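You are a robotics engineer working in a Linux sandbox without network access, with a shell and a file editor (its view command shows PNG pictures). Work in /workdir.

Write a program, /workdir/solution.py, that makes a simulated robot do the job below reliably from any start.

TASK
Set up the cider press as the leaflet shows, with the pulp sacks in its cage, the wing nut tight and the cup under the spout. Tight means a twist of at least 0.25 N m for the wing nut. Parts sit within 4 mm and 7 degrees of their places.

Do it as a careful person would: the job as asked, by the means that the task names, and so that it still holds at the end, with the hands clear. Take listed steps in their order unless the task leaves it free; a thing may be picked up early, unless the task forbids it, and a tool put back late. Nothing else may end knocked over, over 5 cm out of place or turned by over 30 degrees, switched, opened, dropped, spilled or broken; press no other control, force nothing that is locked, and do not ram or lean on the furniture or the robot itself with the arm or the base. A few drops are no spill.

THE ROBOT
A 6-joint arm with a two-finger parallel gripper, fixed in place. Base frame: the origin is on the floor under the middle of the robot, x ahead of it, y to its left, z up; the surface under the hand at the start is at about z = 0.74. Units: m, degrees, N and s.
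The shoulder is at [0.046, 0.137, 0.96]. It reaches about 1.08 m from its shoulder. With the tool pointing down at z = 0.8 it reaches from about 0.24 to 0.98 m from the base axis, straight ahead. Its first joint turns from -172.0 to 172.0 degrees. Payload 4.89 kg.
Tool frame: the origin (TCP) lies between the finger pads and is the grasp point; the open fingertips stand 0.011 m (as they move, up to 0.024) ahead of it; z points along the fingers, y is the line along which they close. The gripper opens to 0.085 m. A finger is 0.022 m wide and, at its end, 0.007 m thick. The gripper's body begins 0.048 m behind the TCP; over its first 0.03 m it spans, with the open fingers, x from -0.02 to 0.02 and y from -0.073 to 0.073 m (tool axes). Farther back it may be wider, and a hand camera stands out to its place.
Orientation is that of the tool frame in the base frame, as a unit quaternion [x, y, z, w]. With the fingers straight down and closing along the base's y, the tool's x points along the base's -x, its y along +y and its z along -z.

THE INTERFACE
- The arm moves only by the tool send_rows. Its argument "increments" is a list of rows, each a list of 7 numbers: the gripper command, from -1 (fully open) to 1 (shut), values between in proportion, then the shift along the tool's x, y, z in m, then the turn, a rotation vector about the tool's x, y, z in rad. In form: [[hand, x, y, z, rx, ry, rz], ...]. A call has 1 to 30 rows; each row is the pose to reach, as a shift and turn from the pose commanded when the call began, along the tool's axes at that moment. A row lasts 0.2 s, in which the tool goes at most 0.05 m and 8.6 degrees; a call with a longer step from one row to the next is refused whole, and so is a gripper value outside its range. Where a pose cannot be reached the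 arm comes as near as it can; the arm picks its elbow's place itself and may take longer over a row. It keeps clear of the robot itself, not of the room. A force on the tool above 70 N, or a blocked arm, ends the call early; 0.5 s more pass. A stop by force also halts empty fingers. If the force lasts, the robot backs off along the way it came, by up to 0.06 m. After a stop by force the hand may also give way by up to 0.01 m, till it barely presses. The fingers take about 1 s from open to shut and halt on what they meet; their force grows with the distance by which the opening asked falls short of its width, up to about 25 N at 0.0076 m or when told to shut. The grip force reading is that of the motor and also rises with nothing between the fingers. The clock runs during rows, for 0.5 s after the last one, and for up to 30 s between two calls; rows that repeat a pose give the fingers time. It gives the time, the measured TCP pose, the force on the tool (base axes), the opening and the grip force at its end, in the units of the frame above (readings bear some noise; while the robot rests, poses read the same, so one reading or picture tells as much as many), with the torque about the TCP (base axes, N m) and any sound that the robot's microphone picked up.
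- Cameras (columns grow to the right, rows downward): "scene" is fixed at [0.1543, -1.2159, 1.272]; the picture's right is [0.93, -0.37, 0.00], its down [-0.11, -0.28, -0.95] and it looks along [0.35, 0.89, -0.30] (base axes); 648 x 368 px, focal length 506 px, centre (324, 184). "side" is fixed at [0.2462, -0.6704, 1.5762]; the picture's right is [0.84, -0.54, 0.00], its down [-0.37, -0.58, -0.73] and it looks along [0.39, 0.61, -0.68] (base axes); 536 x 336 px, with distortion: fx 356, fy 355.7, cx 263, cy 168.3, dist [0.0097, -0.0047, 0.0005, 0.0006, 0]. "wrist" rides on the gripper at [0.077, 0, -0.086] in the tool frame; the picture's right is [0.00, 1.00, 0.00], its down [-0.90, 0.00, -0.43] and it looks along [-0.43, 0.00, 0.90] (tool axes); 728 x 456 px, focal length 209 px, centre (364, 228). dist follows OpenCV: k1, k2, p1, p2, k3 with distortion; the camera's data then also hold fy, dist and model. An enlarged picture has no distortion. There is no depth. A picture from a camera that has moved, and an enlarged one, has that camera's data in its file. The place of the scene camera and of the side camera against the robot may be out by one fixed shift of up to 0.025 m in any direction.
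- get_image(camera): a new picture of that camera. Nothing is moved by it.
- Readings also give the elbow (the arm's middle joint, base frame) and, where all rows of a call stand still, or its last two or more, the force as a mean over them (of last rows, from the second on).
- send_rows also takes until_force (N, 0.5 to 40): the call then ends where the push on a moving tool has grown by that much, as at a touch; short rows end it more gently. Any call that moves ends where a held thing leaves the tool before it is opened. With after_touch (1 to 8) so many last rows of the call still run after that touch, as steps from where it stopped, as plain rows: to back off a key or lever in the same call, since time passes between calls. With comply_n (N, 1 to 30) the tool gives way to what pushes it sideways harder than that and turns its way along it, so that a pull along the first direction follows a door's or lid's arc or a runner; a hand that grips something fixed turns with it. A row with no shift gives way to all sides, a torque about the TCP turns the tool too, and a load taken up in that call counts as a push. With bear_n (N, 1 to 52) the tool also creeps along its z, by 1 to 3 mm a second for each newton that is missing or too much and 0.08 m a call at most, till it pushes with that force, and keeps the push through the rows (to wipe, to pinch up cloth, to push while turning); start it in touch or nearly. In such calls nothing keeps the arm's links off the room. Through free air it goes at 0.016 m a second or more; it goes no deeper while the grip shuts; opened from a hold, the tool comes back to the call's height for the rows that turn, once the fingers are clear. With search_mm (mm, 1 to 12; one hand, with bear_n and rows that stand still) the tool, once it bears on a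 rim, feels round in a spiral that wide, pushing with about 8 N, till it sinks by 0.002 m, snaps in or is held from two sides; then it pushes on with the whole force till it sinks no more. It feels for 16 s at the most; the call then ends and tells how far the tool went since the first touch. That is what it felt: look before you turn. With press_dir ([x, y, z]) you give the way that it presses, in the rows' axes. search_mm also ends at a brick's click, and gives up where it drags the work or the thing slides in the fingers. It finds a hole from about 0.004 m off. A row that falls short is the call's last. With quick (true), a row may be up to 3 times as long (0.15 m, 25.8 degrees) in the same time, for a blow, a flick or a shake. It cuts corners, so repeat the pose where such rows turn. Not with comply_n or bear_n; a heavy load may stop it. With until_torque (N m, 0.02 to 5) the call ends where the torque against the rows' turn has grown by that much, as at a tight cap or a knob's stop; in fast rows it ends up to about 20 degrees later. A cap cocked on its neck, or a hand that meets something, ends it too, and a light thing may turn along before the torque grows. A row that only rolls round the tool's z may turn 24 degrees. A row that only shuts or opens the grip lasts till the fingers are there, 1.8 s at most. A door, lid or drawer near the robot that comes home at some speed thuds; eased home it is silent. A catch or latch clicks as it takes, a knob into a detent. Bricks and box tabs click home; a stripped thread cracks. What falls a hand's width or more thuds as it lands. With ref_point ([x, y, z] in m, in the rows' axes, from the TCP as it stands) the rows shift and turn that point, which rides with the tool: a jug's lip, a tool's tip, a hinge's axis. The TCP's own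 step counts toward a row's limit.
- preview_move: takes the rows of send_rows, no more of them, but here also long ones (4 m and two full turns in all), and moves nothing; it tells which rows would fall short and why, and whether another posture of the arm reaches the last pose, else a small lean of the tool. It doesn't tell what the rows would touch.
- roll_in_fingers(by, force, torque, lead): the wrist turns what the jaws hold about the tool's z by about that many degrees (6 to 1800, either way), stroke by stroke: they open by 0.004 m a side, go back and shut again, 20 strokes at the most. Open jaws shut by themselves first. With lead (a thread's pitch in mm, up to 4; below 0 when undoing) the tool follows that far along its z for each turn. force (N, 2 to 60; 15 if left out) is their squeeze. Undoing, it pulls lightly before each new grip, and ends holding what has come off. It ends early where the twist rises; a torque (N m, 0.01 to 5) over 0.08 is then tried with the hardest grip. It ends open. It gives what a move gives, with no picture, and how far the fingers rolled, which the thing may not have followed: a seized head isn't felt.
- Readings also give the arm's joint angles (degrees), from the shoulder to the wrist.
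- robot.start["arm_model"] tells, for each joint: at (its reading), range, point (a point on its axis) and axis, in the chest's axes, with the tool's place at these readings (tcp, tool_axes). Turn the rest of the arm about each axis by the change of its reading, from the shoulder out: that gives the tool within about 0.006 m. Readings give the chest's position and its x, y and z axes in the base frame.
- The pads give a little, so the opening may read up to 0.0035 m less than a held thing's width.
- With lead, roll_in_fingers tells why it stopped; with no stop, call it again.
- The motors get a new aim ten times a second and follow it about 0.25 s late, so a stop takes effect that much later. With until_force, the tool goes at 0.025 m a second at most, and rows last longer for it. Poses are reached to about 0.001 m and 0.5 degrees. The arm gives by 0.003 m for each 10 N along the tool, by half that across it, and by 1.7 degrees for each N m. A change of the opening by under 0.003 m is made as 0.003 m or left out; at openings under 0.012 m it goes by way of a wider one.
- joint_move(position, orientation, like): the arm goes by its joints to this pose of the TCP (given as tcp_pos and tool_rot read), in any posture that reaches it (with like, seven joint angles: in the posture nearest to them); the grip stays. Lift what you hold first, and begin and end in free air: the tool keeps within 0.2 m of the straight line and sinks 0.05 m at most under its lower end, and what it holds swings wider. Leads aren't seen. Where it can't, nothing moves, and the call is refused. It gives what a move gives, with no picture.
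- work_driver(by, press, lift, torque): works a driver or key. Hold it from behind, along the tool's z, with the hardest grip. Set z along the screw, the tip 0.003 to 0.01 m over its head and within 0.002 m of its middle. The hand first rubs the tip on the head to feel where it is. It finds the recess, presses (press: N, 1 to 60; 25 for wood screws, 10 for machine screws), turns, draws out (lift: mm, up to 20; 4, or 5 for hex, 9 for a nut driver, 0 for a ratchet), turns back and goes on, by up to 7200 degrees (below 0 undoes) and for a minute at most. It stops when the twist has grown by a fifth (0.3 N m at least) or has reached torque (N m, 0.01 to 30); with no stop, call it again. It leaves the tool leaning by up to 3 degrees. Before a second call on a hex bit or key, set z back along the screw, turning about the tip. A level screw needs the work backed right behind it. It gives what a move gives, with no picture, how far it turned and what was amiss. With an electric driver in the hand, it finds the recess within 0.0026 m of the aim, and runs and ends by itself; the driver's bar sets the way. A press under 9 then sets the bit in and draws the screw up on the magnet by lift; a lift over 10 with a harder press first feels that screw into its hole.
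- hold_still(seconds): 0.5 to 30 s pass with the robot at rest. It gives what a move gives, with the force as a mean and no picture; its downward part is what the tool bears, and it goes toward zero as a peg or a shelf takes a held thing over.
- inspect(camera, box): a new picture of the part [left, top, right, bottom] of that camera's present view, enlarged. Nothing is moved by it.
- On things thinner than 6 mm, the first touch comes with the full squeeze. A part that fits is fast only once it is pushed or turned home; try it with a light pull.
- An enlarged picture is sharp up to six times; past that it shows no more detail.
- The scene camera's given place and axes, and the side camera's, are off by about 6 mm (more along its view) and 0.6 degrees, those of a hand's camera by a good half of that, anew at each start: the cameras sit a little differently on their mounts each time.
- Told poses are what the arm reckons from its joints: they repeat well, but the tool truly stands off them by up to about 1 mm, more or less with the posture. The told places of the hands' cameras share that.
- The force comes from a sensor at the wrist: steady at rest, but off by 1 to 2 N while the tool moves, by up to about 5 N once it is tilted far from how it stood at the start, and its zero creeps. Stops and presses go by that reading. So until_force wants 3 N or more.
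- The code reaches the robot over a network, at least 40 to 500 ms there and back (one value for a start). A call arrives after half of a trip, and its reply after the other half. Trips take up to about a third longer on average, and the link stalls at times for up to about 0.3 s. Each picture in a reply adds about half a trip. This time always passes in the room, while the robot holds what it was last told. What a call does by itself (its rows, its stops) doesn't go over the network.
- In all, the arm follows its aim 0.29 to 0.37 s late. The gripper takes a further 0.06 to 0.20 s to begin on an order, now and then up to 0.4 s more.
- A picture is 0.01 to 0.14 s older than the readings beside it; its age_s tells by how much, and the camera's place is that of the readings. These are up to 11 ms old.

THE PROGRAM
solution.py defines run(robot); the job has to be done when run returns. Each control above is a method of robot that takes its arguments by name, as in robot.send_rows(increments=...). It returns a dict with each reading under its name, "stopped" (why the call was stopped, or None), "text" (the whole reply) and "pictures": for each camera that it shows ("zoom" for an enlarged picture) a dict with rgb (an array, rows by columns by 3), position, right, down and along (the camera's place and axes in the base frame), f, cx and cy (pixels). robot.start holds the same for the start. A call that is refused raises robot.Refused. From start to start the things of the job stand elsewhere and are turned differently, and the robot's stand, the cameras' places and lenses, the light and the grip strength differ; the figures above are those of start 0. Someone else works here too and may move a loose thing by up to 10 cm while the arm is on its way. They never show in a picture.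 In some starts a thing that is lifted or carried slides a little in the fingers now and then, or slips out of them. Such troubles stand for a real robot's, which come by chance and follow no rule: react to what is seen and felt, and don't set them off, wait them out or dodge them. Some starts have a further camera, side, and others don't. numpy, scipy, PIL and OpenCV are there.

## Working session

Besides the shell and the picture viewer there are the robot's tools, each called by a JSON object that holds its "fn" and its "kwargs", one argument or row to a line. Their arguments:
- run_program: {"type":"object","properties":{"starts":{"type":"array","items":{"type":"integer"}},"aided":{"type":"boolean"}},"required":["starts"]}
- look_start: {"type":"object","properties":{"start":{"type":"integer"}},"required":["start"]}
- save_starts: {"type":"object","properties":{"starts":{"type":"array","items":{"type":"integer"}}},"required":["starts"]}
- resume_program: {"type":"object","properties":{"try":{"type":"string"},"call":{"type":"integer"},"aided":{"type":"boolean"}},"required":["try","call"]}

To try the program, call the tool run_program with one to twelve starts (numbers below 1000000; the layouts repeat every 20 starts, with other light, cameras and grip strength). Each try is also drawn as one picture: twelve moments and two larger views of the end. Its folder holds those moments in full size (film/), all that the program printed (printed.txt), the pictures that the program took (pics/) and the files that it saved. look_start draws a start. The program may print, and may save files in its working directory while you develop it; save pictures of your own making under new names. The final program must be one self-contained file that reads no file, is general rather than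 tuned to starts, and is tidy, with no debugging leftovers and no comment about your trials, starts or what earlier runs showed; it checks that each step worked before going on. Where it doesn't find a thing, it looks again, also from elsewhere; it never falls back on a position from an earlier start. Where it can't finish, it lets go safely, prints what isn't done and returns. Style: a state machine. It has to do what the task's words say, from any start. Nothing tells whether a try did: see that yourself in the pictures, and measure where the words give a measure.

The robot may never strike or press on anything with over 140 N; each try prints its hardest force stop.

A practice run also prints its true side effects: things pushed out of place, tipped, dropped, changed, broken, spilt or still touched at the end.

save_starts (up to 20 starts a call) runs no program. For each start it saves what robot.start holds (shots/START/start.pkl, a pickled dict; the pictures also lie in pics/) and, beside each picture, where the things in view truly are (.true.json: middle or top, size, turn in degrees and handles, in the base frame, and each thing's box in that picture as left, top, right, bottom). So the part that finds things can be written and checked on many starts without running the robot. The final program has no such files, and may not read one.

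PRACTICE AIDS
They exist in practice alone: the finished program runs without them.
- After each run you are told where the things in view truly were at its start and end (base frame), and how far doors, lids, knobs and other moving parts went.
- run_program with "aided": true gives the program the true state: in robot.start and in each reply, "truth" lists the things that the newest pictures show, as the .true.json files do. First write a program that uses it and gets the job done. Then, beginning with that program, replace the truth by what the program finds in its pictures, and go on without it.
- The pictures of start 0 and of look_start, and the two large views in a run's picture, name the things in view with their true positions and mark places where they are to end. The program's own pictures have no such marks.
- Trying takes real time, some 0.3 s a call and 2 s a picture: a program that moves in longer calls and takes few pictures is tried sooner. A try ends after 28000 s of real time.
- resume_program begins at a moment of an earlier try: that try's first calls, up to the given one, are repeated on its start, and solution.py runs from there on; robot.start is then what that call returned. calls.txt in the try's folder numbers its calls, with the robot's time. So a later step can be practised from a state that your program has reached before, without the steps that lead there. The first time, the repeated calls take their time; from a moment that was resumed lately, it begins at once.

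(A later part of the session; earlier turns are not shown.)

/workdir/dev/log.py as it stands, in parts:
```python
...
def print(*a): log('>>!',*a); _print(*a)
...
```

```bash
cd /workdir && ls runs/017_start42/ | grep -v state_ | head -100 | tr '\n' ' '; python3 - <<'E'
import cv2
im=cv2.imread('runs/017_start42/fit_0819_2.jpg'); print(im.shape)
cv2.imwrite('v/a.png',im)
E
```

```text
calls.txt film film.png fit_0047_2.jpg fit_0051_1.jpg fit_0051_3.jpg fit_0077_2.jpg fit_0084_2.jpg fit_0087_1.jpg fit_0087_3.jpg fit_0111_2.jpg fit_0117_2.jpg fit_0120_1.jpg fit_0120_3.jpg fit_0147_2.jpg fit_0153_2.jpg fit_0156_1.jpg fit_0156_3.jpg fit_0185_2.jpg fit_0191_2.jpg fit_0194_1.jpg fit_0194_3.jpg fit_0218_2.jpg fit_0224_2.jpg fit_0227_1.jpg fit_0227_3.jpg fit_0252_2.jpg fit_0258_2.jpg fit_0262_1.jpg fit_0262_3.jpg fit_0286_2.jpg fit_0292_2.jpg fit_0296_1.jpg fit_0296_3.jpg fit_0320_2.jpg fit_0326_2.jpg fit_0330_1.jpg fit_0330_3.jpg fit_0355_2.jpg fit_0361_2.jpg fit_0373_1.jpg fit_0373_3.jpg fit_0396_2.jpg fit_0400_1.jpg fit_0400_3.jpg fit_0425_2.jpg fit_0431_2.jpg fit_0435_1.jpg fit_0435_3.jpg fit_0460_2.jpg fit_0466_2.jpg fit_0470_1.jpg fit_0470_3.jpg fit_0494_2.jpg fit_0500_2.jpg fit_0504_1.jpg fit_0504_3.jpg fit_0529_2.jpg fit_0535_2.jpg fit_0539_1.jpg fit_0553_2.jpg fit_0568_2.jpg fit_0572_1.jpg fit_0572_3.jpg fit_0594_2.jpg fit_0597_1.jpg fit_0607_1.jpg fit_0617_1.jpg fit_0627_1.jpg fit_0637_1.jpg fit_0647_1.jpg fit_0657_1.jpg fit_0667_1.jpg fit_0677_1.jpg fit_0687_1.jpg fit_0697_1.jpg fit_0707_1.jpg fit_0735_1.jpg fit_0751_2.jpg fit_0755_1.jpg fit_0755_3.jpg fit_0783_2.jpg fit_0787_1.jpg fit_0787_3.jpg fit_0819_2.jpg fit_0824_1.jpg fit_0824_3.jpg hold_0056.jpg hold_0062.jpg hold_0092.jpg hold_0097.jpg hold_0125.jpg hold_0131.jpg hold_0161.jpg hold_0168.jpg hold_0199.jpg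 hold_0204.jpg hold_0232.jpg hold_0238.jpg hold_0267.jpg (456, 1456, 3)
```

View /workdir/v/a.png

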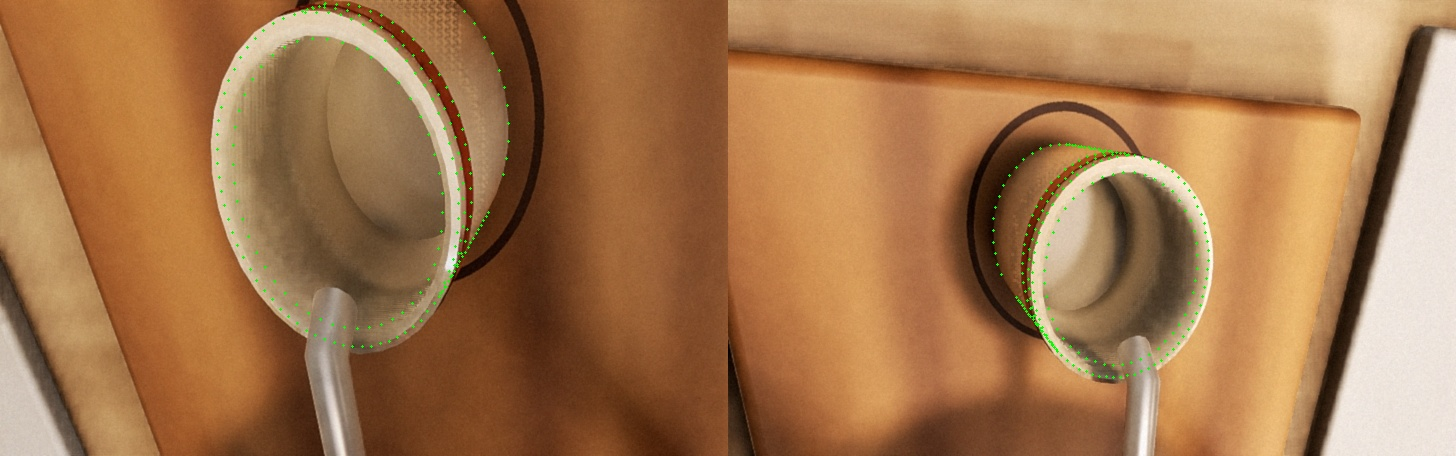

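```bash
cd /workdir && grep -E '^(>|==)' runs/017_start40/log.txt | cut -c1-170 | awk 'NR<=135' | grep -v 'next_step\|== plan\|== take' | tail -n +12 | head -90
```

```text
>  hold#61 0.29/0.26 shift [-0.1 -0.1  0.1] turn [0.1 0.  0.1] gap 28.0 | truth d[ 0.3 -0.6  0.2] yaw 2 tilt 0/0
>  stand 0.84 [ 0.4 -0.3  0. ] [-0.1 -0.  -0. ]
== set_down drain disc #62 t127
>  lower#66 4.0 F[ 0.9 -0.8 -0.2]
== check drain disc #68 t146
>  fit#76 disc x2 0.73 moved [0.1 0.2 0.3] 2deg | truth d[-0.4 -0.3 -0.3] yaw -1 tilt 0/0
>> drain disc: miss 0.31 TRUE [-0.5  0.6  0.1] yaw -1 tilt 0 t156
== locate spindle sleeve #76 t156
>  fit#83 sleeve x2 0.68 moved [ 0.1 -0.5 -0.2] 7deg | truth d[-0.2  0.2 -0.2] yaw -0 tilt 0/0
>  grasp lean 0/0 at [-0.   0.  90.1] Step
>  fit#86 sleeve x1 0.69 moved [0.4 0.2 0. ] 2deg | truth d[ 0.2  0.3 -0.2] yaw 2 tilt 0/0
>  fit#86 sleeve x3 0.69 moved [ 0.1 -0.   0.2] 5deg | truth d[-0.1  0.2  0. ] yaw -0 tilt 0/0
>  hold#91 0.70/0.69 shift [-0.4  0.1 -0.3] turn [-0.3 -0.5 -1.1] gap 21.3 | truth d[-0.8 -0.2  0. ] yaw 2 tilt 1/0
== carry spindle sleeve #91 t178
>  hold#96 0.30/0.30 shift [-0.  -0.1 -0. ] turn [ 0.2 -0.   0.2] gap 21.3 | truth d[-0.3 -0.8  0.1] yaw 2 tilt 0/1
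>  stand 0.81 [0.4 0.2 0.1] [ 0.1 -0.2 -0.1]
== set_down spindle sleeve #97 t184
>  lower#101 3.9 F[ 0.4 -0.1  0.5]
== check spindle sleeve #103 t201
>  fit#110 sleeve x2 0.37 moved [-0.8  0.1 -0.6] 7deg | truth d[-0.2 -0.4 -1.1] yaw 1 tilt 0/0
>> spindle sleeve: miss 0.25 TRUE [-1.5  0.5  0. ] yaw 0 tilt 0 t209
== locate low-eyed cage half #110 t209
>  fit#116 low half x2 0.56 moved [ 0.5 -1.  -0.1] 0deg | truth d[-1.5 -0.4  0.1] yaw 0 tilt 0/0
>  grasp lean 10/10 at [ 69.8  -3.2 101.8] Step
>  fit#119 low half x1 0.48 moved [0.  0.5 0. ] 0deg | truth d[-1.5  0.   0.1] yaw 0 tilt 0/0
>  fit#119 low half x3 0.52 moved [0.  0.1 0.1] 0deg | truth d[-1.5 -0.3  0.2] yaw 0 tilt 0/0
>  hold#124 0.45/0.42 shift [-0.   0.6 -0.5] turn [-0.6 -0.2 -0.2] gap 10.9 | truth d[-0.8 -0.2  0.2] yaw 0 tilt 1/1
== carry low-eyed cage half #124 t232
>  hold#130 0.39/0.38 shift [ 0.  -0.1 -0. ] turn [0.1 0.1 0. ] gap 10.9 | truth d[-1.4 -0.5  0.7] yaw -0 tilt 0/0
>  stand 0.64 [-0.4 -0.1  0.1] [-0.  -0.1  0.1]
== set_down low-eyed cage half #131 t245
>  lower#134 0.1 F[ 0.4 -0.1 -1.3]
>  lower#137 4.1 F[-0.1 -0.3  0.2]
== check low-eyed cage half #139 t261
>  fit#146 low half x2 0.44 moved [-1.  -0.7  0. ] 0deg | truth d[-1.4 -0.8 -0.6] yaw 0 tilt 0/0
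>> low-eyed cage half: miss 0.30 TRUE [-0.4  0.1  0. ] yaw 0 tilt 0 t270
== locate high-eyed cage half #146 t270
>  fit#152 high half x2 0.58 moved [ 0.5 -0.3 -0.2] 0deg | truth d[-1.4 -0.4 -0.2] yaw 0 tilt 0/0
>  grasp lean 20/20 at [ 69.8   6.2 102.6] Step
>  fit#155 high half x1 0.54 moved [-0.2 -0.3 -0. ] 1deg | truth d[-1.6 -0.7 -0.2] yaw 0 tilt 1/0
>  fit#155 high half x3 0.56 moved [-0.  -0.1 -0. ] 0deg | truth d[-1.4 -0.5 -0.2] yaw 0 tilt 0/0
>  hold#160 0.50/0.53 shift [-0.6  0.3 -0.6] turn [-0.7  0.2  0.8] gap 11.2 | truth d[-0.7  0.1 -0.9] yaw 0 tilt 1/1
== carry high-eyed cage half #160 t291
>>! high-eyed cage half: there is no free way
== recover high-eyed cage half #161 t291
== carry high-eyed cage half #162 t296
>  hold#166 0.50/0.51 shift [ 0.1 -0.   0.1] turn [ 0.1 -0.2  0.2] gap 11.2 | truth d[-0.8 -0.2 -0.9] yaw 0 tilt 0/1
== set_down high-eyed cage half #166 t303
>  lower#169 4.9 F[-0.3  0.3  0.5]
== locate high-eyed cage half #171 t313
>  fit#178 high half x2 0.57 moved [-0.7 -0.   2.3] 0deg | truth d[-1.1 -0.3  0.4] yaw 0 tilt 0/0
>  grasp lean 20/20 at [ 69.8   6.2 102.6] Step
>  fit#181 high half x1 0.52 moved [ 0.1 -0.2 -0. ] 0deg | truth d[-0.9 -0.5  0.4] yaw 0 tilt 0/0
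>  fit#181 high half x3 0.57 moved [-0.  -0.1 -0.1] 0deg | truth d[-1.1 -0.4  0.3] yaw 0 tilt 0/0
>  hold#186 0.51/0.48 shift [-0.5  0.3 -0.4] turn [-0.7 -0.1  0.9] gap 11.2 | truth d[-1.  -0.2  0.3] yaw -0 tilt 0/1
== carry high-eyed cage half #186 t336
>>! high-eyed cage half: there is no free way
== recover high-eyed cage half #187 t336
== carry high-eyed cage half #188 t341
>  hold#192 0.51/0.53 shift [-0.1  0.1 -0.1] turn [ 0.1 -0.1 -0.2] gap 11.2 | truth d[-1.1 -0.5  0.5] yaw 0 tilt 0/1
== set_down high-eyed cage half #192 t348
>  lower#195 5.4 F[-0.1  0.3  0.4]
== locate high-eyed cage half #197 t358
>  fit#204 high half x2 0.59 moved [-1.1 -0.2  1.9] 0deg | truth d[-1.5 -0.6  0.1] yaw 0 tilt 0/0
>  grasp lean 20/20 at [ 69.8   6.2 102.6] Step
>  fit#207 high half x1 0.52 moved [-0.1 -0.1 -0. ] 0deg | truth d[-1.6 -0.6  0.1] yaw 0 tilt 0/0
>  fit#207 high half x3 0.57 moved [ 0. -0.  0.] 0deg | truth d[-1.5 -0.6  0.1] yaw 0 tilt 0/0
>  hold#212 0.48/0.51 shift [-0.4  0.3 -0.4] turn [-0.6  0.   1. ] gap 11.2 | truth d[-0.5 -0.5  0.1] yaw 0 tilt 0/1
== carry high-eyed cage half #212 t381
>>! high-eyed cage half: there is no free way
== recover high-eyed cage half #213 t381
== carry high-eyed cage half #214 t386
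>  hold#217 0.48/0.51 shift [-0.2  0.1 -0.1] turn [-0.2  0.2 -0.3] gap 11.2 | truth d[-0.6  0.2  0.2] yaw -0 tilt 0/1
== set_down high-eyed cage half #217 t391
>  lower#220 5.1 F[-0.6  0.2  0.4]
== locate high-eyed cage half #222 t402
>  fit#229 high half x2 0.59 moved [-0.9 -0.2  2.1] 0deg | truth d[-1.3 -0.5  0.2] yaw -0 tilt 0/0
>  grasp lean 20/20 at [ 69.8   6.2 102.6] Step
>  fit#232 high half x1 0.56 moved [-0.3  0.  -0. ] 1deg | truth d[-1.5 -0.5  0.2] yaw 0 tilt 0/0
>  fit#232 high half x3 0.57 moved [-0. -0. -0.] 0deg | truth d[-1.3 -0.5  0.2] yaw -0 tilt 0/0
>  hold#237 0.50/0.48 shift [-0.5  0.3 -0.5] turn [-0.5 -0.2  0.7] gap 11.2 | truth d[-1.  -0.7  0.3] yaw 0 tilt 0/1
== carry high-eyed cage half #237 t425
>>! high-eyed cage half: there is no free way
== recover high-eyed cage half #238 t425
== carry high-eyed cage half #239 t430
>  hold#243 0.45/0.50 shift [-0.1  0.1 -0.1] turn [-0.  -0.  -0.2] gap 11.2 | truth d[-0.6 -0.9 -0.3] yaw 0 tilt 0/1
== set_down high-eyed cage half #243 t436
>  lower#246 5.4 F[-0.5  0.   0.2]
== locate high-eyed cage half #248 t446
>  fit#255 high half x2 0.57 moved [-0.7 -0.1  2.4] 0deg | truth d[-1.1 -0.4  0.5] yaw 0 tilt 0/0
```

```bash
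cd /workdir && grep -nE '^ *(160|161|162|186|187)\b' runs/017_start40/calls.txt | cut -c1-400; grep -E '^ *(36[1-9]|370)\b' runs/017_start42/calls.txt | cut -c1-300; grep -E '^(>|==)' runs/017_start40/log.txt | cut -c1-170 | grep -v 'next_step\|== plan\|== take\|fit#' | awk '/#3[0-9][0-9] /{f=1} f' | head -70
```

```text
160:160 290.9 s inspect
161:161 291.4 s preview_move
162:162 295.6 s send_rows
186:186 336.3 s inspect
187:187 336.9 s preview_move
361 583.2 s inspect
362 583.7 s preview_move
363 584.0 s preview_move
364 584.4 s preview_move
365 584.6 s preview_move
366 585.0 s preview_move
367 585.2 s preview_move
368 585.6 s preview_move
369 585.9 s preview_move
370 586.8 s preview_move
>  hold#314 0.51/0.51 shift [-0.5  0.3 -0.5] turn [-0.7  0.3  0.8] gap 11.2 | truth d[-0.9 -0.8 -0.5] yaw -0 tilt 0/1
== carry high-eyed cage half #314 t559
>>! high-eyed cage half: there is no free way
== recover high-eyed cage half #315 t559
== carry high-eyed cage half #316 t564
>  hold#320 0.48/0.45 shift [-0.1  0.3 -0.3] turn [-0.3  0.1 -0.4] gap 11.2 | truth d[-1.2  0.2 -1. ] yaw 0 tilt 1/1
== set_down high-eyed cage half #320 t571
>  lower#323 4.6 F[-0.2  0.   0.5]
== locate high-eyed cage half #325 t581
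>  grasp lean 20/20 at [ 69.8   6.2 102.6] Step
>  hold#340 0.49/0.48 shift [-0.5  0.3 -0.4] turn [-0.6 -0.2  0.8] gap 11.2 | truth d[-0.5 -1.1 -0.1] yaw -0 tilt 0/1
== carry high-eyed cage half #340 t604
>  hold#347 0.49/0.47 shift [ 0.   0.1 -0. ] turn [ 0.1  0.2 -0.2] gap 11.2 | truth d[-0.5 -0.1  0.3] yaw 0 tilt 0/0
>  stand 0.74 [0.5 0.5 0.2] [ 0.1 -0.3 -0. ]
== set_down high-eyed cage half #348 t620
>  lower#352 0.1 F[ 0.3 -0.4 -1.8]
>  lower#355 3.9 F[ 0.1 -0.3  0.1]
== check high-eyed cage half #357 t639
>> high-eyed cage half: miss 0.27 TRUE [-1.5 -0.   0. ] yaw 0 tilt 0 t649
== locate left cage pin #364 t649
>  grasp lean 28/30 at [ 2.4  8.8 99.5] PinStep
>  hold#378 0.73/0.58 shift [-2.9 -0.4  4.5] turn [-0.7  1.9 -1.4] gap 13.6 | truth d[ 0.2 -0.7 -5.6] yaw 2 tilt 0/3
== carry left cage pin #378 t671
>  hold#383 0.65/0.47 shift [ 4.7  0.1 -9.3] turn [ 0.8 -2.8  2. ] gap 13.6 | truth d[-1.1 -1.   4.5] yaw 1 tilt 3/2
>  stand 0.63 [-0.2 -0.2  0. ] [ 0.  -0.1 -0. ]
== set_down left cage pin #384 t679
>  lower#388 9.2 F[0.  0.2 0.9]
>  lower#391 8.9 F[0.3 0.4 0.6]
>  lower#394 9.0 F[ 0.2 -0.4  0.6]
>  lower#397 9.1 F[0.3 0.6 0.6]
>  lower#400 9.1 F[0.  0.5 0.3]
>  lower#403 8.9 F[0.  0.6 1. ]
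>  lower#406 9.0 F[-0.3  0.1  0.7]
>  lower#409 9.1 F[0.  0.1 0.6]
>  lower#412 8.9 F[ 0.1 -0.1  1.3]
>  lower#415 9.0 F[-0.1  0.3  0.4]
>  lower#418 9.2 F[0.4 0.7 1. ]
>  lower#421 9.1 F[-0.1  0.4  1. ]
>  lower#424 8.9 F[0.  0.2 0.8]
>  lower#427 9.2 F[0.1 0.4 1.3]
>  lower#430 9.1 F[0.2 0.7 0.5]
>  lower#433 9.1 F[-0.1  0.1  1.1]
>>! left cage pin: the part catches on its way down
== recover left cage pin #434 t754
== carry left cage pin #435 t761
>  hold#439 0.69/0.70 shift [-0.   0.1 -0.1] turn [-0.1 -0.1 -0.1] gap 13.6 | truth d[-0.8 -0.6  4.4] yaw 0 tilt 0/1
== set_down left cage pin #439 t769
>  lower#442 9.9 F[0.  0.4 0.9]
>  lower#445 9.7 F[-0.4  0.1  0.7]
>  lower#448 9.8 F[-0.4  0.3  0.8]
>  lower#451 9.8 F[-0.3 -0.1  0.6]
>  lower#454 9.8 F[-0.2  0.5  0.6]
>  lower#457 9.8 F[-0.7  0.4  0.4]
>  lower#460 9.7 F[0.  0.2 1. ]
>  lower#463 9.8 F[-0.8 -0.1  0.8]
>  lower#466 9.7 F[-0.4  0.5  1.2]
>  lower#469 9.5 F[-0.4  0.4  0.7]
>  lower#472 9.7 F[-0.7  0.4  0.4]
>  lower#475 9.8 F[-0.5  0.7  1.3]
>  lower#478 9.7 F[-0.6  0.3  0.6]
>  lower#481 9.7 F[-0.9  0.5  0.4]
>  lower#484 9.7 F[-0.4  0.6  1. ]
>  lower#487 9.7 F[-0.5  0.3  0.6]
>>! left cage pin: the part catches on its way down
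== recover left cage pin #488 t836
== carry left cage pin #489 t841
>  hold#493 0.58/0.67 shift [-0.   0.1 -0. ] turn [-0.1 -0.1 -0.1] gap 13.6 | truth d[-0.3 -0.5  4.3] yaw 0 tilt 1/1
== set_down left cage pin #493 t848
>  lower#496 9.8 F[-0.5  0.6  1. ]
>  lower#499 9.6 F[0.1 0.5 0.7]
```

```bash
cd /workdir && cat src/d_vision.py; python3 - <<'E'
import cv2,numpy as np
a=[cv2.imread(f'runs/017_start40/hold_{n:04d}.jpg') for n in (378,383)]
b=[cv2.imread(f) for f in sorted(__import__('glob').glob('runs/017_start42/hold_04[3-8]*.jpg'))[:2]]
cv2.imwrite('v/a.png',np.vstack([np.hstack(a),np.hstack(b)]))
E
```

```text
# ---------------------------------------------------------------------------------------------------------------
# Matching models to pictures
# ---------------------------------------------------------------------------------------------------------------

CAMERA_MOUNT = pose((0.077, 0, -0.0865)) @ turn(Y, -25.5) @ turn(Z, 90)
SIZE_DOUBT = 0.012


class View:
    """A picture of the hand camera, with the tool's pose and the fingers' opening at that moment."""

    def __init__(self, picture, opening, mount=CAMERA_MOUNT):
        axes = np.column_stack([picture['right'], picture['down'], picture['along']])
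        told = pose(picture['position'], Rotation.from_matrix(axes).as_matrix())
        self.tool = told @ inverse(CAMERA_MOUNT)
        self.mount, self.opening = mount, opening
        self.focal, self.centre = picture['f'], np.array([picture['cx'], picture['cy']]) - 0.5
        self.rgb = picture['rgb']
        self.size = np.array(self.rgb.shape[1::-1])
        self._blurred = {}

    @property
    def camera(self):
        return self.tool @ self.mount

    def project(self, points):
        """Pixels and depths of points."""
        local = apply(inverse(self.camera), points)
        depth = np.maximum(local[..., 2], 1e-3)
        return self.centre + self.focal * local[..., :2] / depth[..., None], depth

    def contains(self, pixels, border=3):
        return np.all((pixels >= border) & (pixels < self.size - border), axis=-1)

    def blurred(self, sigma):
        """The picture on a scale that evens out the contrast of light and dark parts."""
        level = max(0, round(2 * np.log2(max(sigma, 0.1) / 0.8)))
        if level not in self._blurred:
            image = np.log(self.rgb.astype(np.float32) + 30)
            self._blurred[level] = cv2.GaussianBlur(image, (0, 0), 0.8 * 2 ** (level / 2))
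        return self._blurred[level]

    def sample(self, pixels, sigma):
        pixels = pixels.astype(np.float32)
        return cv2.remap(self.blurred(sigma), pixels[..., 0], pixels[..., 1], cv2.INTER_LINEAR,
                         borderMode=cv2.BORDER_REPLICATE)

    def unhidden(self, points, others):
        """Which points lie in the picture with neither the hand nor another body in front of them."""
        seen = self.contains(self.project(points)[0])
        eye = self.camera[:3, 3]
        blockers = [(shape, place, 0.0) for shape, place in others]
        blockers.append((hand_shape(self.opening, with_camera=False), self.tool, 1.5 * MM))
        for shape, place, grow in blockers:
            index = np.flatnonzero(seen)
            rays = unit(points[index] - eye)
            index = index[np.linalg.norm(np.cross(rays, apply(place, shape.middle) - eye), axis=1) < shape.radius]
            if len(index):
                back = inverse(place)
                seen[index] = ~shape.hides(apply(back, points[index]), apply(back, eye), grow - 0.4 * MM)
        return seen


class EdgeSearch:
    """The edges that one picture shows across a model's outline, up to a reach on either side."""

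    STEPS = 10

    def __init__(self, view, shape, place, reach, others=(), most=400):
        index = shape.outline(apply(inverse(place), view.camera[:3, 3]))
        index = index[np.linspace(0, len(index) - 1, min(most, len(index))).astype(int)]
        self.expected = len(index)
        index = index[view.unhidden(apply(place, shape.points[index]), others)]
        points = apply(place, shape.points[index])
        pixels, depth = view.project(points)
        along = view.project(points + MM * shape.tangents[index] @ place[:3, :3].T)[0] - pixels
        usable = np.linalg.norm(along, axis=1) > 0.25 * MM * view.focal / depth
        self.view, self.index, self.points = view, index[usable], shape.points[index[usable]]
        self.pixels, along = pixels[usable], unit(along[usable])
        self.normals = along @ np.array([[0, 1], [-1, 0]])
        self.scale = depth[usable] / view.focal
        if not len(self.index):
            self.offsets, self.strength = np.zeros((2, 0, 2 * self.STEPS + 1))
            return
        step = max(0.7, reach / np.median(self.scale) / self.STEPS)
        grid = step * np.arange(-self.STEPS - 2, self.STEPS + 3)
        line = self.pixels[:, None] + grid[:, None] * self.normals[:, None]
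        left, middle, right = (view.sample(line + side * max(step, 1.5) * along[:, None], 0.6 * step)
                               for side in (-1, 0, 1))
        colours = (left + middle + right) / 3
        across = np.linalg.norm(colours[:, 2:] - colours[:, :-2], axis=2)
        lengthwise = np.linalg.norm(right - left, axis=2)[:, 2:-2] * min(1, step / 1.5)
        before, slope, after = across[:, :-2], across[:, 1:-1], across[:, 2:]
        peak = (slope >= before) & (slope > after)
        contrast = np.maximum(slope - 1.5 * lengthwise - 0.01, 0)
        self.strength = peak * contrast ** 2 / (contrast ** 2 + 0.08 ** 2)
        between = 0.5 * (after - before) / np.maximum(2 * slope - before - after, 1e-6)
        self.offsets = (grid[2:-2] + step * peak * between) * self.scale[:, None]

    def match(self, place, sigma):
        """For each point: where it is, how far off its edge lies, how sure that is, and which way closes the gap."""
        view = self.view
        points = apply(place, self.points)
        pixels, _ = view.project(points)
        moved = np.sum((pixels - self.pixels) * self.normals, 1) * self.scale
        misses = self.offsets - moved[:, None]
        votes = self.strength * np.exp(-0.5 * (misses / sigma) ** 2)
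        total = votes.sum(1)
        lean = np.sum((pixels - view.centre) * self.normals, 1) / view.focal
        directions = np.c_[self.normals, -lean] @ view.camera[:3, :3].T
        return points, (votes * misses).sum(1) / (total + 1e-9), total / (total + 0.25), directions

    def support(self, place, sigma):
        """For each point, how clearly an edge lies on it, from 0 to 1."""
        moved = np.sum((self.view.project(apply(place, self.points))[0] - self.pixels) * self.normals, 1) * self.scale
        return (self.strength * np.exp(-0.5 * ((self.offsets - moved[:, None]) / sigma) ** 2)).max(1)

    def evenness(self, place, sigma):
        """The share of the edges that show, marked down where those of one direction are missing."""
        support = self.support(place, sigma)
        weights = (self.normals @ arc(1, 0, 0, 157.5, 8)[:, :2].T) ** 4
        return np.sqrt(support.sum() / max(len(support), 1) * np.min(support @ weights / (weights.sum(0) + 1e-9)))


def solve_step(blocks, prior, offset):
    """One least-squares step from (Jacobian, misses, weights) blocks and a prior that lies at an offset."""
    normal, right = prior.copy(), prior @ offset
    for jacobian, misses, weights in blocks:
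        normal += jacobian.T @ (weights[:, None] * jacobian)
        right += jacobian.T @ (weights * misses)
    return np.linalg.solve(normal, right)


def stiffness(shifts, turns, axes=np.eye(3)):
    """The prior for a pose that may be off by so many millimetres and degrees along and about the axes."""
    frame = np.kron(np.eye(2), axes)
    return frame @ np.diag(np.r_[np.multiply(shifts, MM), np.radians(turns)] ** -2.0) @ frame.T


def lever(points, about, directions):
    return np.c_[directions, np.cross(points - about, directions)]


def fit(views, shape, place, others=(), reaches=(6, 3, 1.5), prior=stiffness((20, 20, 8), (8, 8, 30)), most=300,
        in_sight=0.2):
    """Moves a model from a guess onto its edges in the pictures. Gives its pose and the share of edges that show.

    Where less than a share in_sight of its outline is unhidden, the rest of that share counts as missing.
    """
    guess, prior = place, block_diag(prior, SIZE_DOUBT ** -2)
    for reach in np.multiply(reaches, MM):
        searches = [EdgeSearch(view, shape, place, reach, others, most) for view in views]
        for sigma in reach / np.array([2, 2, 2.5, 3, 3.5, 4]):
            middle, blocks = apply(place, shape.middle), []
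            for search in searches:
                points, misses, weights, directions = search.match(place, sigma)
                growth = np.sum(directions * (points - middle), 1)
                blocks.append((np.c_[lever(points, middle, directions), growth], 1.4 * misses,
                               weights * 40 / max(search.expected, 40) / sigma ** 2))
            offset = np.r_[apply(guess, shape.middle) - middle, rotation_vector(guess @ inverse(place)), 0]
            place = twisted(place, solve_step(blocks, prior, offset)[:6], middle)
    counts = [len(search.points) for search in searches]
    shares = [search.evenness(place, sigma + 0.3 * MM) for search in searches]
    return place, np.dot(counts, shares) / max(sum(counts), in_sight * sum(search.expected for search in searches), 1)


def calibrate(views, trusts, shape, place):
    """Fits a level model and the camera's seat on the hand together. The views get the new seat."""
    mount, moved = CAMERA_MOUNT, np.zeros(12)
    for view in views:
        view.mount = mount
    prior = np.zeros((12, 12))
    prior[:6, :6], prior[6:, 6:] = stiffness((50, 50, 10), (0.05, 0.05, 20)), stiffness((5, 5, 5), (0.6, 0.6, 0.6))
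    for reach in np.array([16, 10, 6, 3, 1.5, 1.2]) * MM:
        searches = [EdgeSearch(view, shape, place, reach, most=900) for view in views]
        for sigma in reach / np.array([2, 2, 2, 2.5, 2.5, 3, 3.5, 4]):
            blocks = []
            for search, trust in zip(searches, trusts):
                points, misses, weights, directions = search.match(place, sigma)
                camera = search.view.camera
                seat = -lever(points, camera[:3, 3], directions) @ np.kron(np.eye(2), camera[:3, :3])
                blocks.append((np.c_[lever(points, place[:3, 3], directions), seat], 1.4 * misses,
                               weights * trust / sigma ** 2))
            step = solve_step(blocks, prior, -moved)
            moved += step
            place, mount = twisted(place, step[:6], place[:3, 3]), mount @ twisted(pose(), step[6:], np.zeros(3))
            for view in views:
                view.mount = mount
    return place, mount, np.mean(np.concatenate([search.support(place, 0.7 * MM) for search in searches]))
```

View /workdir/v/a.png

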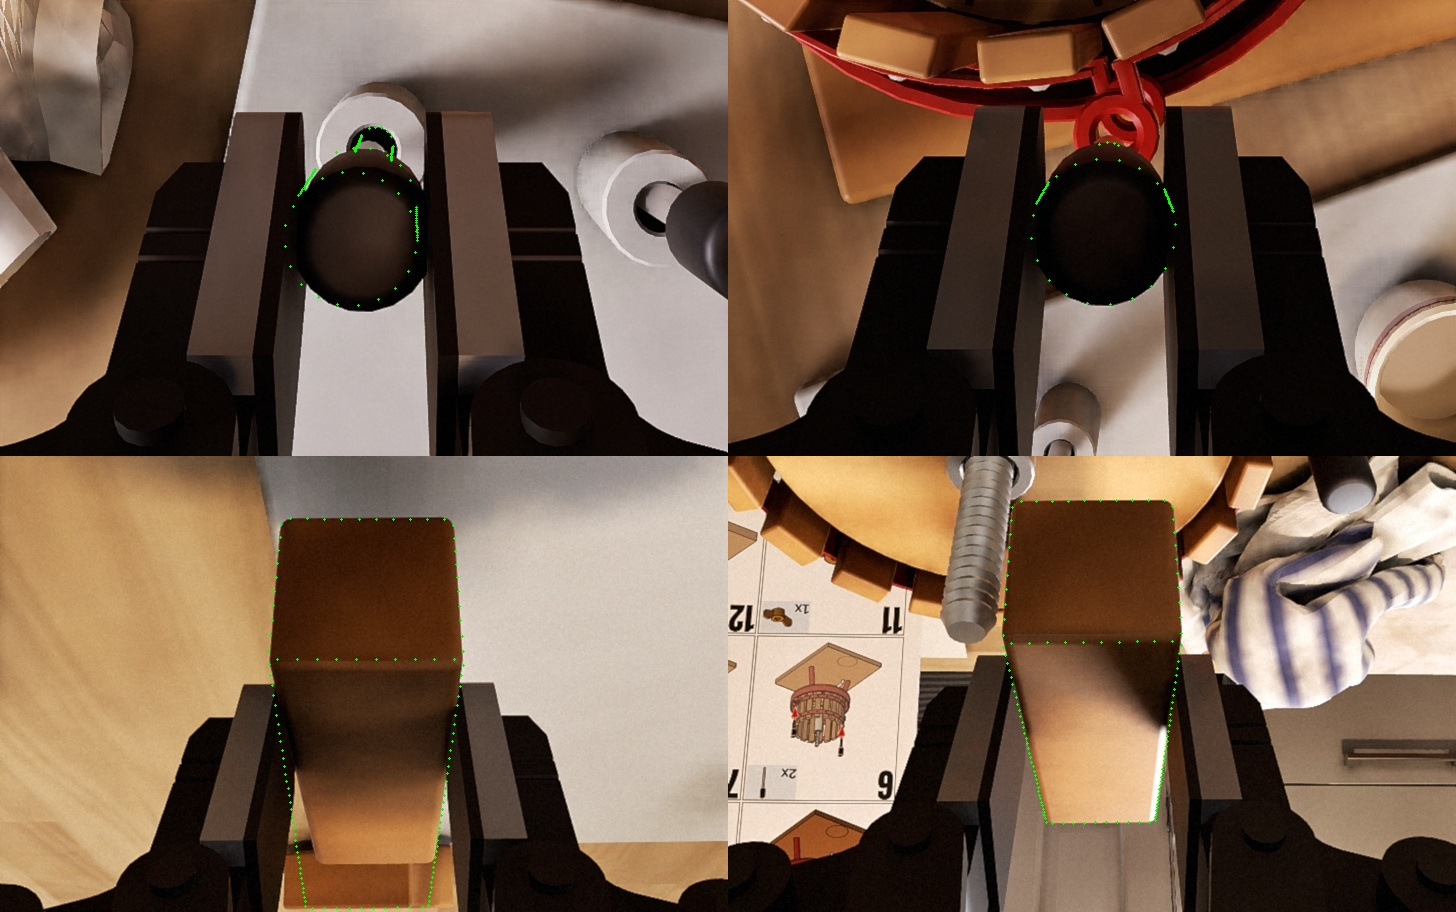

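```bash
cd /workdir && cat dev/sackdrop.py | head -70; ls runs | tr '\n' ' '; ls runs/017_start40/state_01[56]* runs/017_start42/state_03[56]* runs/017_start42/state_02[5-9]*; grep -n 'sack' runs/017_start42/log.txt | grep -E 'grasp|hold|>>|fit' | cut -c1-150; sed -n '/== set_down far pulp/,/== check far pulp/p;/== set_down near pulp/,/== check near pulp/p' runs/017_start42/log.txt | cut -c1-140
```

```text
class Exp(Dev):
    def next_step(self):
        if sum(t.step is not None for t in self.world.things)<2: return super().next_step()
        arm=self.arm; W=self.world
        sack=self.part=min(W.of_kind('sack'),key=lambda t:tilt_of(t.place)); self.step=self.steps[6]
        spot=self.steps[7].seats(W.stand.place)[0]
        def truth():
            arm.picture(self.surroundings(sack,.08))
            return min([x for x in self.robot.last if 'sack' in x['name']],key=lambda x:np.linalg.norm(x['centre']-sack.middle))
        for y,floor,h,pre in TRIALS:
          try:
            w=43.8*MM
            g=Grasp(shift(37.6*MM,y*MM,(floor+6)*MM)@turn(Z,90 if y<0 else -90)@TOOL_DOWN@shift(z=6*MM-fingertip_reach(w)),w)
            self.grasp=g; arm.asked_opening=.056
            for k in range(3):
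                tool=sack.place@g.tool
                if gap_between(arm.aim,shift(z=.05)@tool)[0]<.04: self.follow([shift(z=.05)@tool])
                else: self.go(shift(z=.05)@tool)
                x=truth()
                if x['tilt']>20: log('TRIAL fell'); return None
                P=truth_guesses(x)[1][0]; d=gap_between(P,sack.place); sack.place=P
                if d[0]<.003 and d[1]<3: break
            tool=sack.place@g.tool
            self.follow(straight(arm.aim,tool,.01)); arm.set_opening(0)
            self.load=sack,g
            goal=shift(z=h*MM)@spot
            if gap_between(arm.aim,goal@g.tool)[0]<.09: self.follow([shift(z=.03)@arm.aim,goal@g.tool])
            else: self.go(goal@g.tool)
            self.measure_hold()
            c=apply(goal,sack.shape.middle)
            self.follow([twisted(goal,np.r_[0,0,0,goal[:3,0]*np.radians(pre)],c)@self.grasp.tool])
            a=truth()
            arm.set_opening(.050); self.load=None
            self.follow([shift(z=.03)@arm.aim])
            sack.place=spot
            b=truth()
            d=spot[:3,:3].T@(np.array(b['centre'])-a['centre'])/MM
            log('TRIAL',y,floor,h,pre,'->',*d.round().astype(int),int(b['yaw']-a['yaw']),b['tilt'])
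            sack.place=truth_guesses(b)[1][0]
          except Trouble as e:
            log('TRIAL trouble',e); self.load=None; arm.set_opening(.06); self.follow([shift(z=.08)@arm.aim])
        return None
TRIALS=[(-23,53,41,0),(-23,53,41,5),(-23,53,41,10),(-23,53,41,15),(-23,59,35,0),(-23,59,35,5),(-23,59,35,10),(-23,59,35,15),(-19,59,41,5),(-19,59,41,10)]*5
def run(robot):
    job=Exp(Proxy(robot))
    try: job.run()
    except Exception:
        log(traceback.format_exc()); print(traceback.format_exc()[-300:])
002_start4 003_start4 004_start4 005_start3 006_start0 006_start1 006_start15 006_start5 007_start22 007_start23 007_start26 007_start28 007_start30 007_start31 007_start7 007_start9 008_start32 008_start33 008_start34 008_start36 008_start37 008_start38 008_start39 009_start1 009_start7 010_start7 011_start1 011_start15 012_start15 012_start7 013_start1 014_start1 015_start1 016_start40 016_start42 017_start40 017_start42 runs/017_start40/state_0160_carry.pkl
runs/017_start40/state_0161_recover.pkl
runs/017_start40/state_0162_carry.pkl
runs/017_start42/state_0252_locate.pkl
runs/017_start42/state_0267_carry.pkl
runs/017_start42/state_0279_check.pkl
runs/017_start42/state_0286_locate.pkl
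runs/017_start42/state_0355_locate.pkl
18:>  found disc[686, -135, 764]/1 plate[731, -331, 762]/1 high half[602, 390, 803]/1 low half[725, 345, 803]/0 plank[565, -328, 766]/2 plank[565, -16
255:>  fit#258 sack x2 0.31 moved [-0.4 -0.8  0.2] 0deg | truth d[0.5 0.  1.5] yaw -1 tilt 13/13
261:>  fit#262 sack x1 0.59 moved [-0.2  0.6 -0.1] 0deg | truth d[0.2 0.6 1.4] yaw -1 tilt 13/13
262:>  fit#262 sack x3 0.37 moved [-0.   0.1 -0.3] 0deg | truth d[0.4 0.1 1.2] yaw -1 tilt 13/13
286:>  fit#286 sack x2 0.25 moved [ 6.4 -3.  -0.1] 3deg | truth d[ 1.5 -0.9 -0.7] yaw -0 tilt 0/0
287:>> far pulp sack: miss 1.76 TRUE [ 5.3 -2.   0. ] yaw -3 tilt 0 t475
292:>  fit#292 sack x2 0.35 moved [-0.3 -0.6  0.1] 1deg | truth d[0.7 0.5 0.7] yaw -0 tilt 12/13
298:>  fit#296 sack x1 0.50 moved [0.8 0.1 0.3] 1deg | truth d[1.5 0.7 1. ] yaw -0 tilt 13/13
299:>  fit#296 sack x3 0.39 moved [ 0.3 -0.1  0.1] 0deg | truth d[1.  0.4 0.8] yaw -0 tilt 12/13
323:>  fit#320 sack x2 0.47 moved [-1.5  5.6  2.5] 5deg | truth d[ 2.2 -0.4  1.9] yaw -0 tilt 3/0
324:>> near pulp sack: miss 1.58 TRUE [-3.3  6.   0. ] yaw -4 tilt 0 t528
946:>>! Not done: the cup is not in place; the far pulp sack is off its seat; the near pulp sack is off its seat
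== set_down far pulp sack #273 t453
  #274 t454 send1 {'until_force': 6} p[ 679.1   21.2 1016.6] F[-0.5  0.3 -2.2] T[-0.14, -0.11, -0.02] gap43.2 g38  
  #275 t455 send1 {'until_force': 8} p[ 678.2   20.4 1015.6] F[-0.5 -0.7 -1.6] T[-0.04, -0.1, -0.03] gap43.2 g38  
  #276 t462 send30 {'until_force': 4} p[678.8  21.3 964.9] F[-0.8  0.6 -2. ] T[-0.18, -0.15, -0.04] gap43.2 g37  
  #277 t464 send8 {'until_force': 4} p[678.1  20.4 956.3] F[-0.4 -0.1 -1.1] T[-0.13, -0.09, -0.02] gap43.2 g38  
>  lower#277 0.2 F[-0.4 -0.1 -1.1]
  #278 t466 send1  p[678.1  20.5 956.4] F[-1.1 -0.4  0.2] T[0.08, -0.18, -0.05] gap49.7 g0  mean force: [-0.61, -0.31, -0.08]
  #279 t467 send1  p[678.2  20.4 986.6] F[-1.2  0.2  0.4] T[-0.04, -0.2, -0.09] gap49.7 g0  
== check far pulp sack #279 t467
== set_down near pulp sack #307 t505
  #308 t507 send1 {'until_force': 6} p[ 608.8   81.8 1019.2] F[-0.6  0.2 -3. ] T[0.05, -0.05, 0.02] gap43.7 g38  
  #309 t508 send1 {'until_force': 8} p[ 608.7   83.3 1019.5] F[-0.6  0.3 -3.1] T[0.03, -0.07, 0.02] gap43.7 g38  
  #310 t514 send30 {'until_force': 4} p[609.2  82.6 964.2] F[-0.1  0.7 -2.7] T[-0.01, 0.01, 0.01] gap43.7 g38  
  #311 t517 send8 {'until_force': 4} p[609.4  82.2 955.2] F[ 0.1  0.4 -3. ] T[0.03, 0.04, 0.0] gap43.7 g38  
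>  lower#311 -0.2 F[ 0.1  0.4 -3. ]
  #312 t518 send1  p[609.3  82.2 955.3] F[-0.6  0.5 -0.2] T[-0.05, -0.07, 0.02] gap49.7 g0  mean force: [-0.37, 0.3, -1.09]
  #313 t519 send1  p[609.   82.3 985.1] F[-0.7  0.5 -0.5] T[-0.07, -0.09, -0.01] gap49.7 g0  
== check near pulp sack #313 t519
```

```bash
cd /workdir && cat src/g_find.py | sed -n '1,180p'
```

```text
# ---------------------------------------------------------------------------------------------------------------
# Searching the table
# ---------------------------------------------------------------------------------------------------------------

CELL, TILE, DIRECTIONS = 3 * MM, 40, 8

# Each paint's brightness, redness and yellowness, on the scale of View.blurred, and how far they may stray.
PAINTS = {'wood': ((5.1, 0.31, 0.43), (0.5, 0.14, 0.12)), 'sack': ((5.25, 0.21, 0.43), (0.5, 0.14, 0.13)),
          'brown': ((4.45, 0.42, 0.38), (0.5, 0.16, 0.16)), 'red': ((4.1, 1.05, 0.15), (0.6, 0.4, 0.15)),
          'brass': ((4.8, 0.32, 0.66), (0.6, 0.16, 0.18)), 'steel': ((5.05, 0.1, 0.1), (0.6, 0.12, 0.12)),
          'cream': ((5.2, 0.13, 0.15), (0.5, 0.12, 0.12)), 'black': ((3.9, 0.15, 0.12), (0.55, 0.2, 0.2))}


def likeness(colours, paint):
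    red, green, blue = np.moveaxis(colours, -1, 0)
    usual, stray = PAINTS[paint]
    return np.exp(-0.5 * np.sum(((np.stack([green, red - green, green - blue], -1) - usual) / stray) ** 2, -1))


def paint_match(views, shape, place, others=()):
    """How well the pictures show a model's paints where they should, from 0 to 1."""
    colours, paints = [np.zeros((0, 3))], [shape.paints[:0]]
    for view in views:
        eye = apply(inverse(place), view.camera[:3, 3])
        index = np.flatnonzero(np.sum(unit(eye - shape.skin) * shape.skin_normals, 1) > 0.35)
        index = index[::1 + len(index) // 500]
        index = index[~shape.hides(shape.skin[index], eye)]
        index = index[view.unhidden(apply(place, shape.skin[index]), others)]
        if len(index):
            colours.append(view.sample(view.project(apply(place, shape.skin[index]))[0][None], 1)[0])
            paints.append(shape.paints[index])
    colours, paints = np.vstack(colours), np.concatenate(paints)
    shares = [likeness(colours[paints == paint], paint).mean() for paint in PAINTS if np.sum(paints == paint) > 3]
    return np.prod(shares) ** (1 / len(shares)) if shares else 0.0


def edge_maps(view, scale):
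    """For each direction, how near each pixel lies to a clear edge that faces that way, beyond mere chance."""
    image = view.blurred(0.6 * MM / scale)
    dx, dy = (cv2.Sobel(image, cv2.CV_32F, *order) / 4 for order in ((1, 0), (0, 1)))
    xx, yy, xy = (dx * dx).sum(2), (dy * dy).sum(2), (dx * dy).sum(2)
    facing, slope = 0.5 * np.arctan2(2 * xy, xx - yy), np.hypot(xx - yy, 2 * xy) ** 0.5
    rows, columns = np.indices(slope.shape, np.float32)
    ahead, behind = (cv2.remap(slope, columns + side * np.cos(facing), rows + side * np.sin(facing), cv2.INTER_LINEAR)
                     for side in (1, -1))
    strength = (slope >= ahead) * (slope > behind) * slope ** 2 / (slope ** 2 + 0.08 ** 2)
    brush = cv2.getStructuringElement(cv2.MORPH_ELLIPSE, (2 * round(2.5 * MM / scale) + 1,) * 2)
    maps = []
    for direction in np.arange(DIRECTIONS) * np.pi / DIRECTIONS:
        near = cv2.dilate(strength * np.cos(facing - np.float32(direction)) ** 12, brush)
        maps.append(cv2.GaussianBlur(near, (0, 0), 1.5 * MM / scale) - 0.6 * cv2.blur(near, (round(0.03 / scale),) * 2))
    return (120 * np.array(maps)).astype(np.int8)


@functools.cache
def rough_outline(kind, direction):
    index = SHAPES[kind].outline(SHAPES[kind].middle + 0.4 * unit(direction))
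    return index[np.linspace(0, len(index) - 1, 64).astype(int)]


class Sweep:
    """Tries a model at every cell of a patch of the table, against the edges in several pictures."""

    def __init__(self, views, corners, floor, radius=0.115, height=0.205):
        self.views, self.low, self.high = views, np.r_[corners.min(0)[:2], floor], corners.max(0)
        self.border, levels = round(radius / CELL), round(height / CELL) + 1
        self.tiles = np.ceil(np.ptp(corners, axis=0)[:2] / CELL / TILE).astype(int)
        x, y = (np.arange(-self.border, count * TILE + self.border) for count in self.tiles)
        cells = np.stack(np.meshgrid(x, y, 0, indexing='ij'), -1)[:, :, 0] * CELL + self.low
        self.windows = []
        for view in views:
            maps = edge_maps(view, view.project(corners.mean(0))[1] / view.focal)
            volume = np.zeros((DIRECTIONS, levels, len(x), len(y)), np.int8)
            for level in range(levels):
                pixels = view.project(cells + level * CELL * Z)[0].round().astype(int)
                inside = view.contains(pixels)
                volume[:, level, inside] = maps[:, pixels[inside][:, 1], pixels[inside][:, 0]]
            self.windows.append(sliding_window_view(volume, (TILE, TILE), axis=(2, 3)))

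    def covers(self, point):
        return np.all((point[:2] > self.low[:2]) & (point[:2] < self.high[:2]))

    def scores(self, kind, place):
        """The match at each cell, for a pose that has the model's middle over the origin and the floor at z = 0."""
        shape, total = SHAPES[kind], np.zeros((self.tiles[0], TILE, self.tiles[1], TILE), np.int16)
        tiles = np.array(list(np.ndindex(*self.tiles)))
        centres = self.low + np.c_[tiles + 0.5, np.zeros(len(tiles))] * TILE * CELL
        for view, windows in zip(self.views, self.windows):
            sights = unit(view.camera[:3, 3] - centres - apply(place, shape.middle)) @ place[:3, :3]
            index = np.array([rough_outline(kind, tuple(sight)) for sight in np.round(5 * sights)])
            points, tangents = apply(place, shape.points[index]), shape.tangents[index] @ place[:3, :3].T
            along = view.project(centres[:, None] + points + MM * tangents)[0] - view.project(centres[:, None] + points)[0]
            facing = np.round(np.arctan2(along[..., 0], -along[..., 1]) * DIRECTIONS / np.pi).astype(int) % DIRECTIONS
            for (i, j), directions, (x, y, z) in zip(tiles, facing, np.round(points / CELL).astype(int).swapaxes(1, 2)):
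                total[i, :, j] += windows[directions, z, x + self.border + i * TILE, y + self.border + j * TILE].sum(
                    0, dtype=np.int16)
        return total.reshape(self.tiles * TILE)

    def guesses(self, kind, places, taken, count):
        """The best poses among those given, at cells that are apart and not within one of the things taken."""
        scores = np.array([self.scores(kind, place) for place in places])
        best, which = scores.max(0), scores.argmax(0)
        peaks = np.argwhere(best == maximum_filter(best, 7))
        found = []
        for i, j in peaks[np.argsort(-best[tuple(peaks.T)])][:8 * count]:
            place = shift(*self.low + (i * CELL, j * CELL, 0)) @ places[which[i, j]]
            if len(found) < count and not any(thing.overlaps(SHAPES[kind], place) for thing in taken):
                found.append(place)
        return found


def resting(kind, attitude, height=0.0):
    """The pose in which a part, turned so, has its middle over the origin and its lowest point at a height."""
    shape = SHAPES[kind]
    return shift(*-apply(attitude, shape.middle)[:2], height - apply(attitude, shape.corners)[:, 2].min()) @ attitude


def resting_poses(kind):
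    """The poses in which a part may lie on the table or a mat: as usual, tilted over a mat's edge, or fallen."""
    yaws = [turn(Z, yaw) for yaw in range(0, 360, 5)]
    distinct = yaws[:len(yaws) // SYMMETRY[kind]]
    tilts = [turn(yaw[:3, 0], 10) for yaw in yaws[::12]]
    groups = [[resting(kind, yaw, height) for yaw in distinct for height in (0, MAT_TOP)],
              [resting(kind, tilt @ yaw) for yaw in distinct[::2] for tilt in tilts]]
    return groups + [[resting(kind, yaw @ attitude, height) for yaw in yaws[::2] for height in (0, MAT_TOP)]
                     for attitude in FALLEN.get(kind, ())]


class Backdrop:
    """Stands in for a known body, and rules out what is seen in front of it as well as behind."""

    def __init__(self, shape):
        self.shape, self.middle, self.radius = shape, shape.middle, shape.radius

    def hides(self, points, eye, grow):
        return self.shape.hides(eye + 3 * (points - eye), eye, grow + 2 * MM)


def recognition(views, kind, place, others, **options):
    """Fits a model. Gives its pose and a score from its edges and its paint."""
    place, support = fit(views, SHAPES[kind], place, others, **options)
    return place, support * paint_match(views, SHAPES[kind], place, others) ** 0.5


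def best_match(kind, sweeps, world):
    """The best match for a part where nothing else is known to lie: its score and its pose."""
    shape, taken = SHAPES[kind], [thing for thing in world.things if thing.kind not in ('table', 'mat', 'cloth')]
    others = [(Backdrop(body), place) for body, place in world.bodies()]

    def tried(sweep, guess):
        place, score = recognition(sweep.views, kind, guess, others, most=150, in_sight=0.6)
        height = apply(place, shape.corners)[:, 2].min() - sweep.low[2]
        plausible = (-6 * MM < height < MAT_TOP + 6 * MM and angle_between(place[2, :3], guess[2, :3]) < 22
                     and not any(thing.overlaps(shape, place) for thing in taken))
        return score * plausible, place, sweep

    matches = [tried(sweep, guess) for sweep, places in itertools.product(sweeps, resting_poses(kind))
               for guess in sweep.guesses(kind, places, taken, 4)]
    if 'half' in kind:
        matches += [tried(sweep, place @ turn(Z, slats * 20)) for slats in (-2, -1, 1, 2)
                    for _, place, sweep in sorted(matches, key=lambda match: -match[0])[:3]]
    return max(matches, key=lambda match: match[0], default=(0, None))[:2]


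def spot_stand(views, corners, table):
    """The stand's rough pose on a patch of the table, or None."""
    sweep = Sweep(views, corners, table, radius=0.17, height=0.25)
    guesses = sweep.guesses('stand', [resting('stand', turn(Z, yaw)) for yaw in range(0, 360, 5)], [], 4)
    place, support = max((fit(views, SHAPES['stand'], guess, reaches=(12, 6, 3),
                              prior=stiffness((20, 20, 0.1), (0.05, 0.05, 10))) for guess in guesses),
                         key=lambda match: match[1])
    return place if support > 0.2 else None


# The kinds of parts, the most distinct first, and in how many turns about its own axis each looks the same.
SYMMETRY = {'disc': 12, 'plate': 72, 'high half': 1, 'low half': 1, 'plank': 1, 'sack': 1, 'nut': 2, 'cup': 72,
            'block': 2, 'housed pin': 72, 'sleeve': 72, 'pin': 72, 'peg': 72}
FALLEN = {'sack': [turn(Y, -90), turn(Y, 90)]}
```

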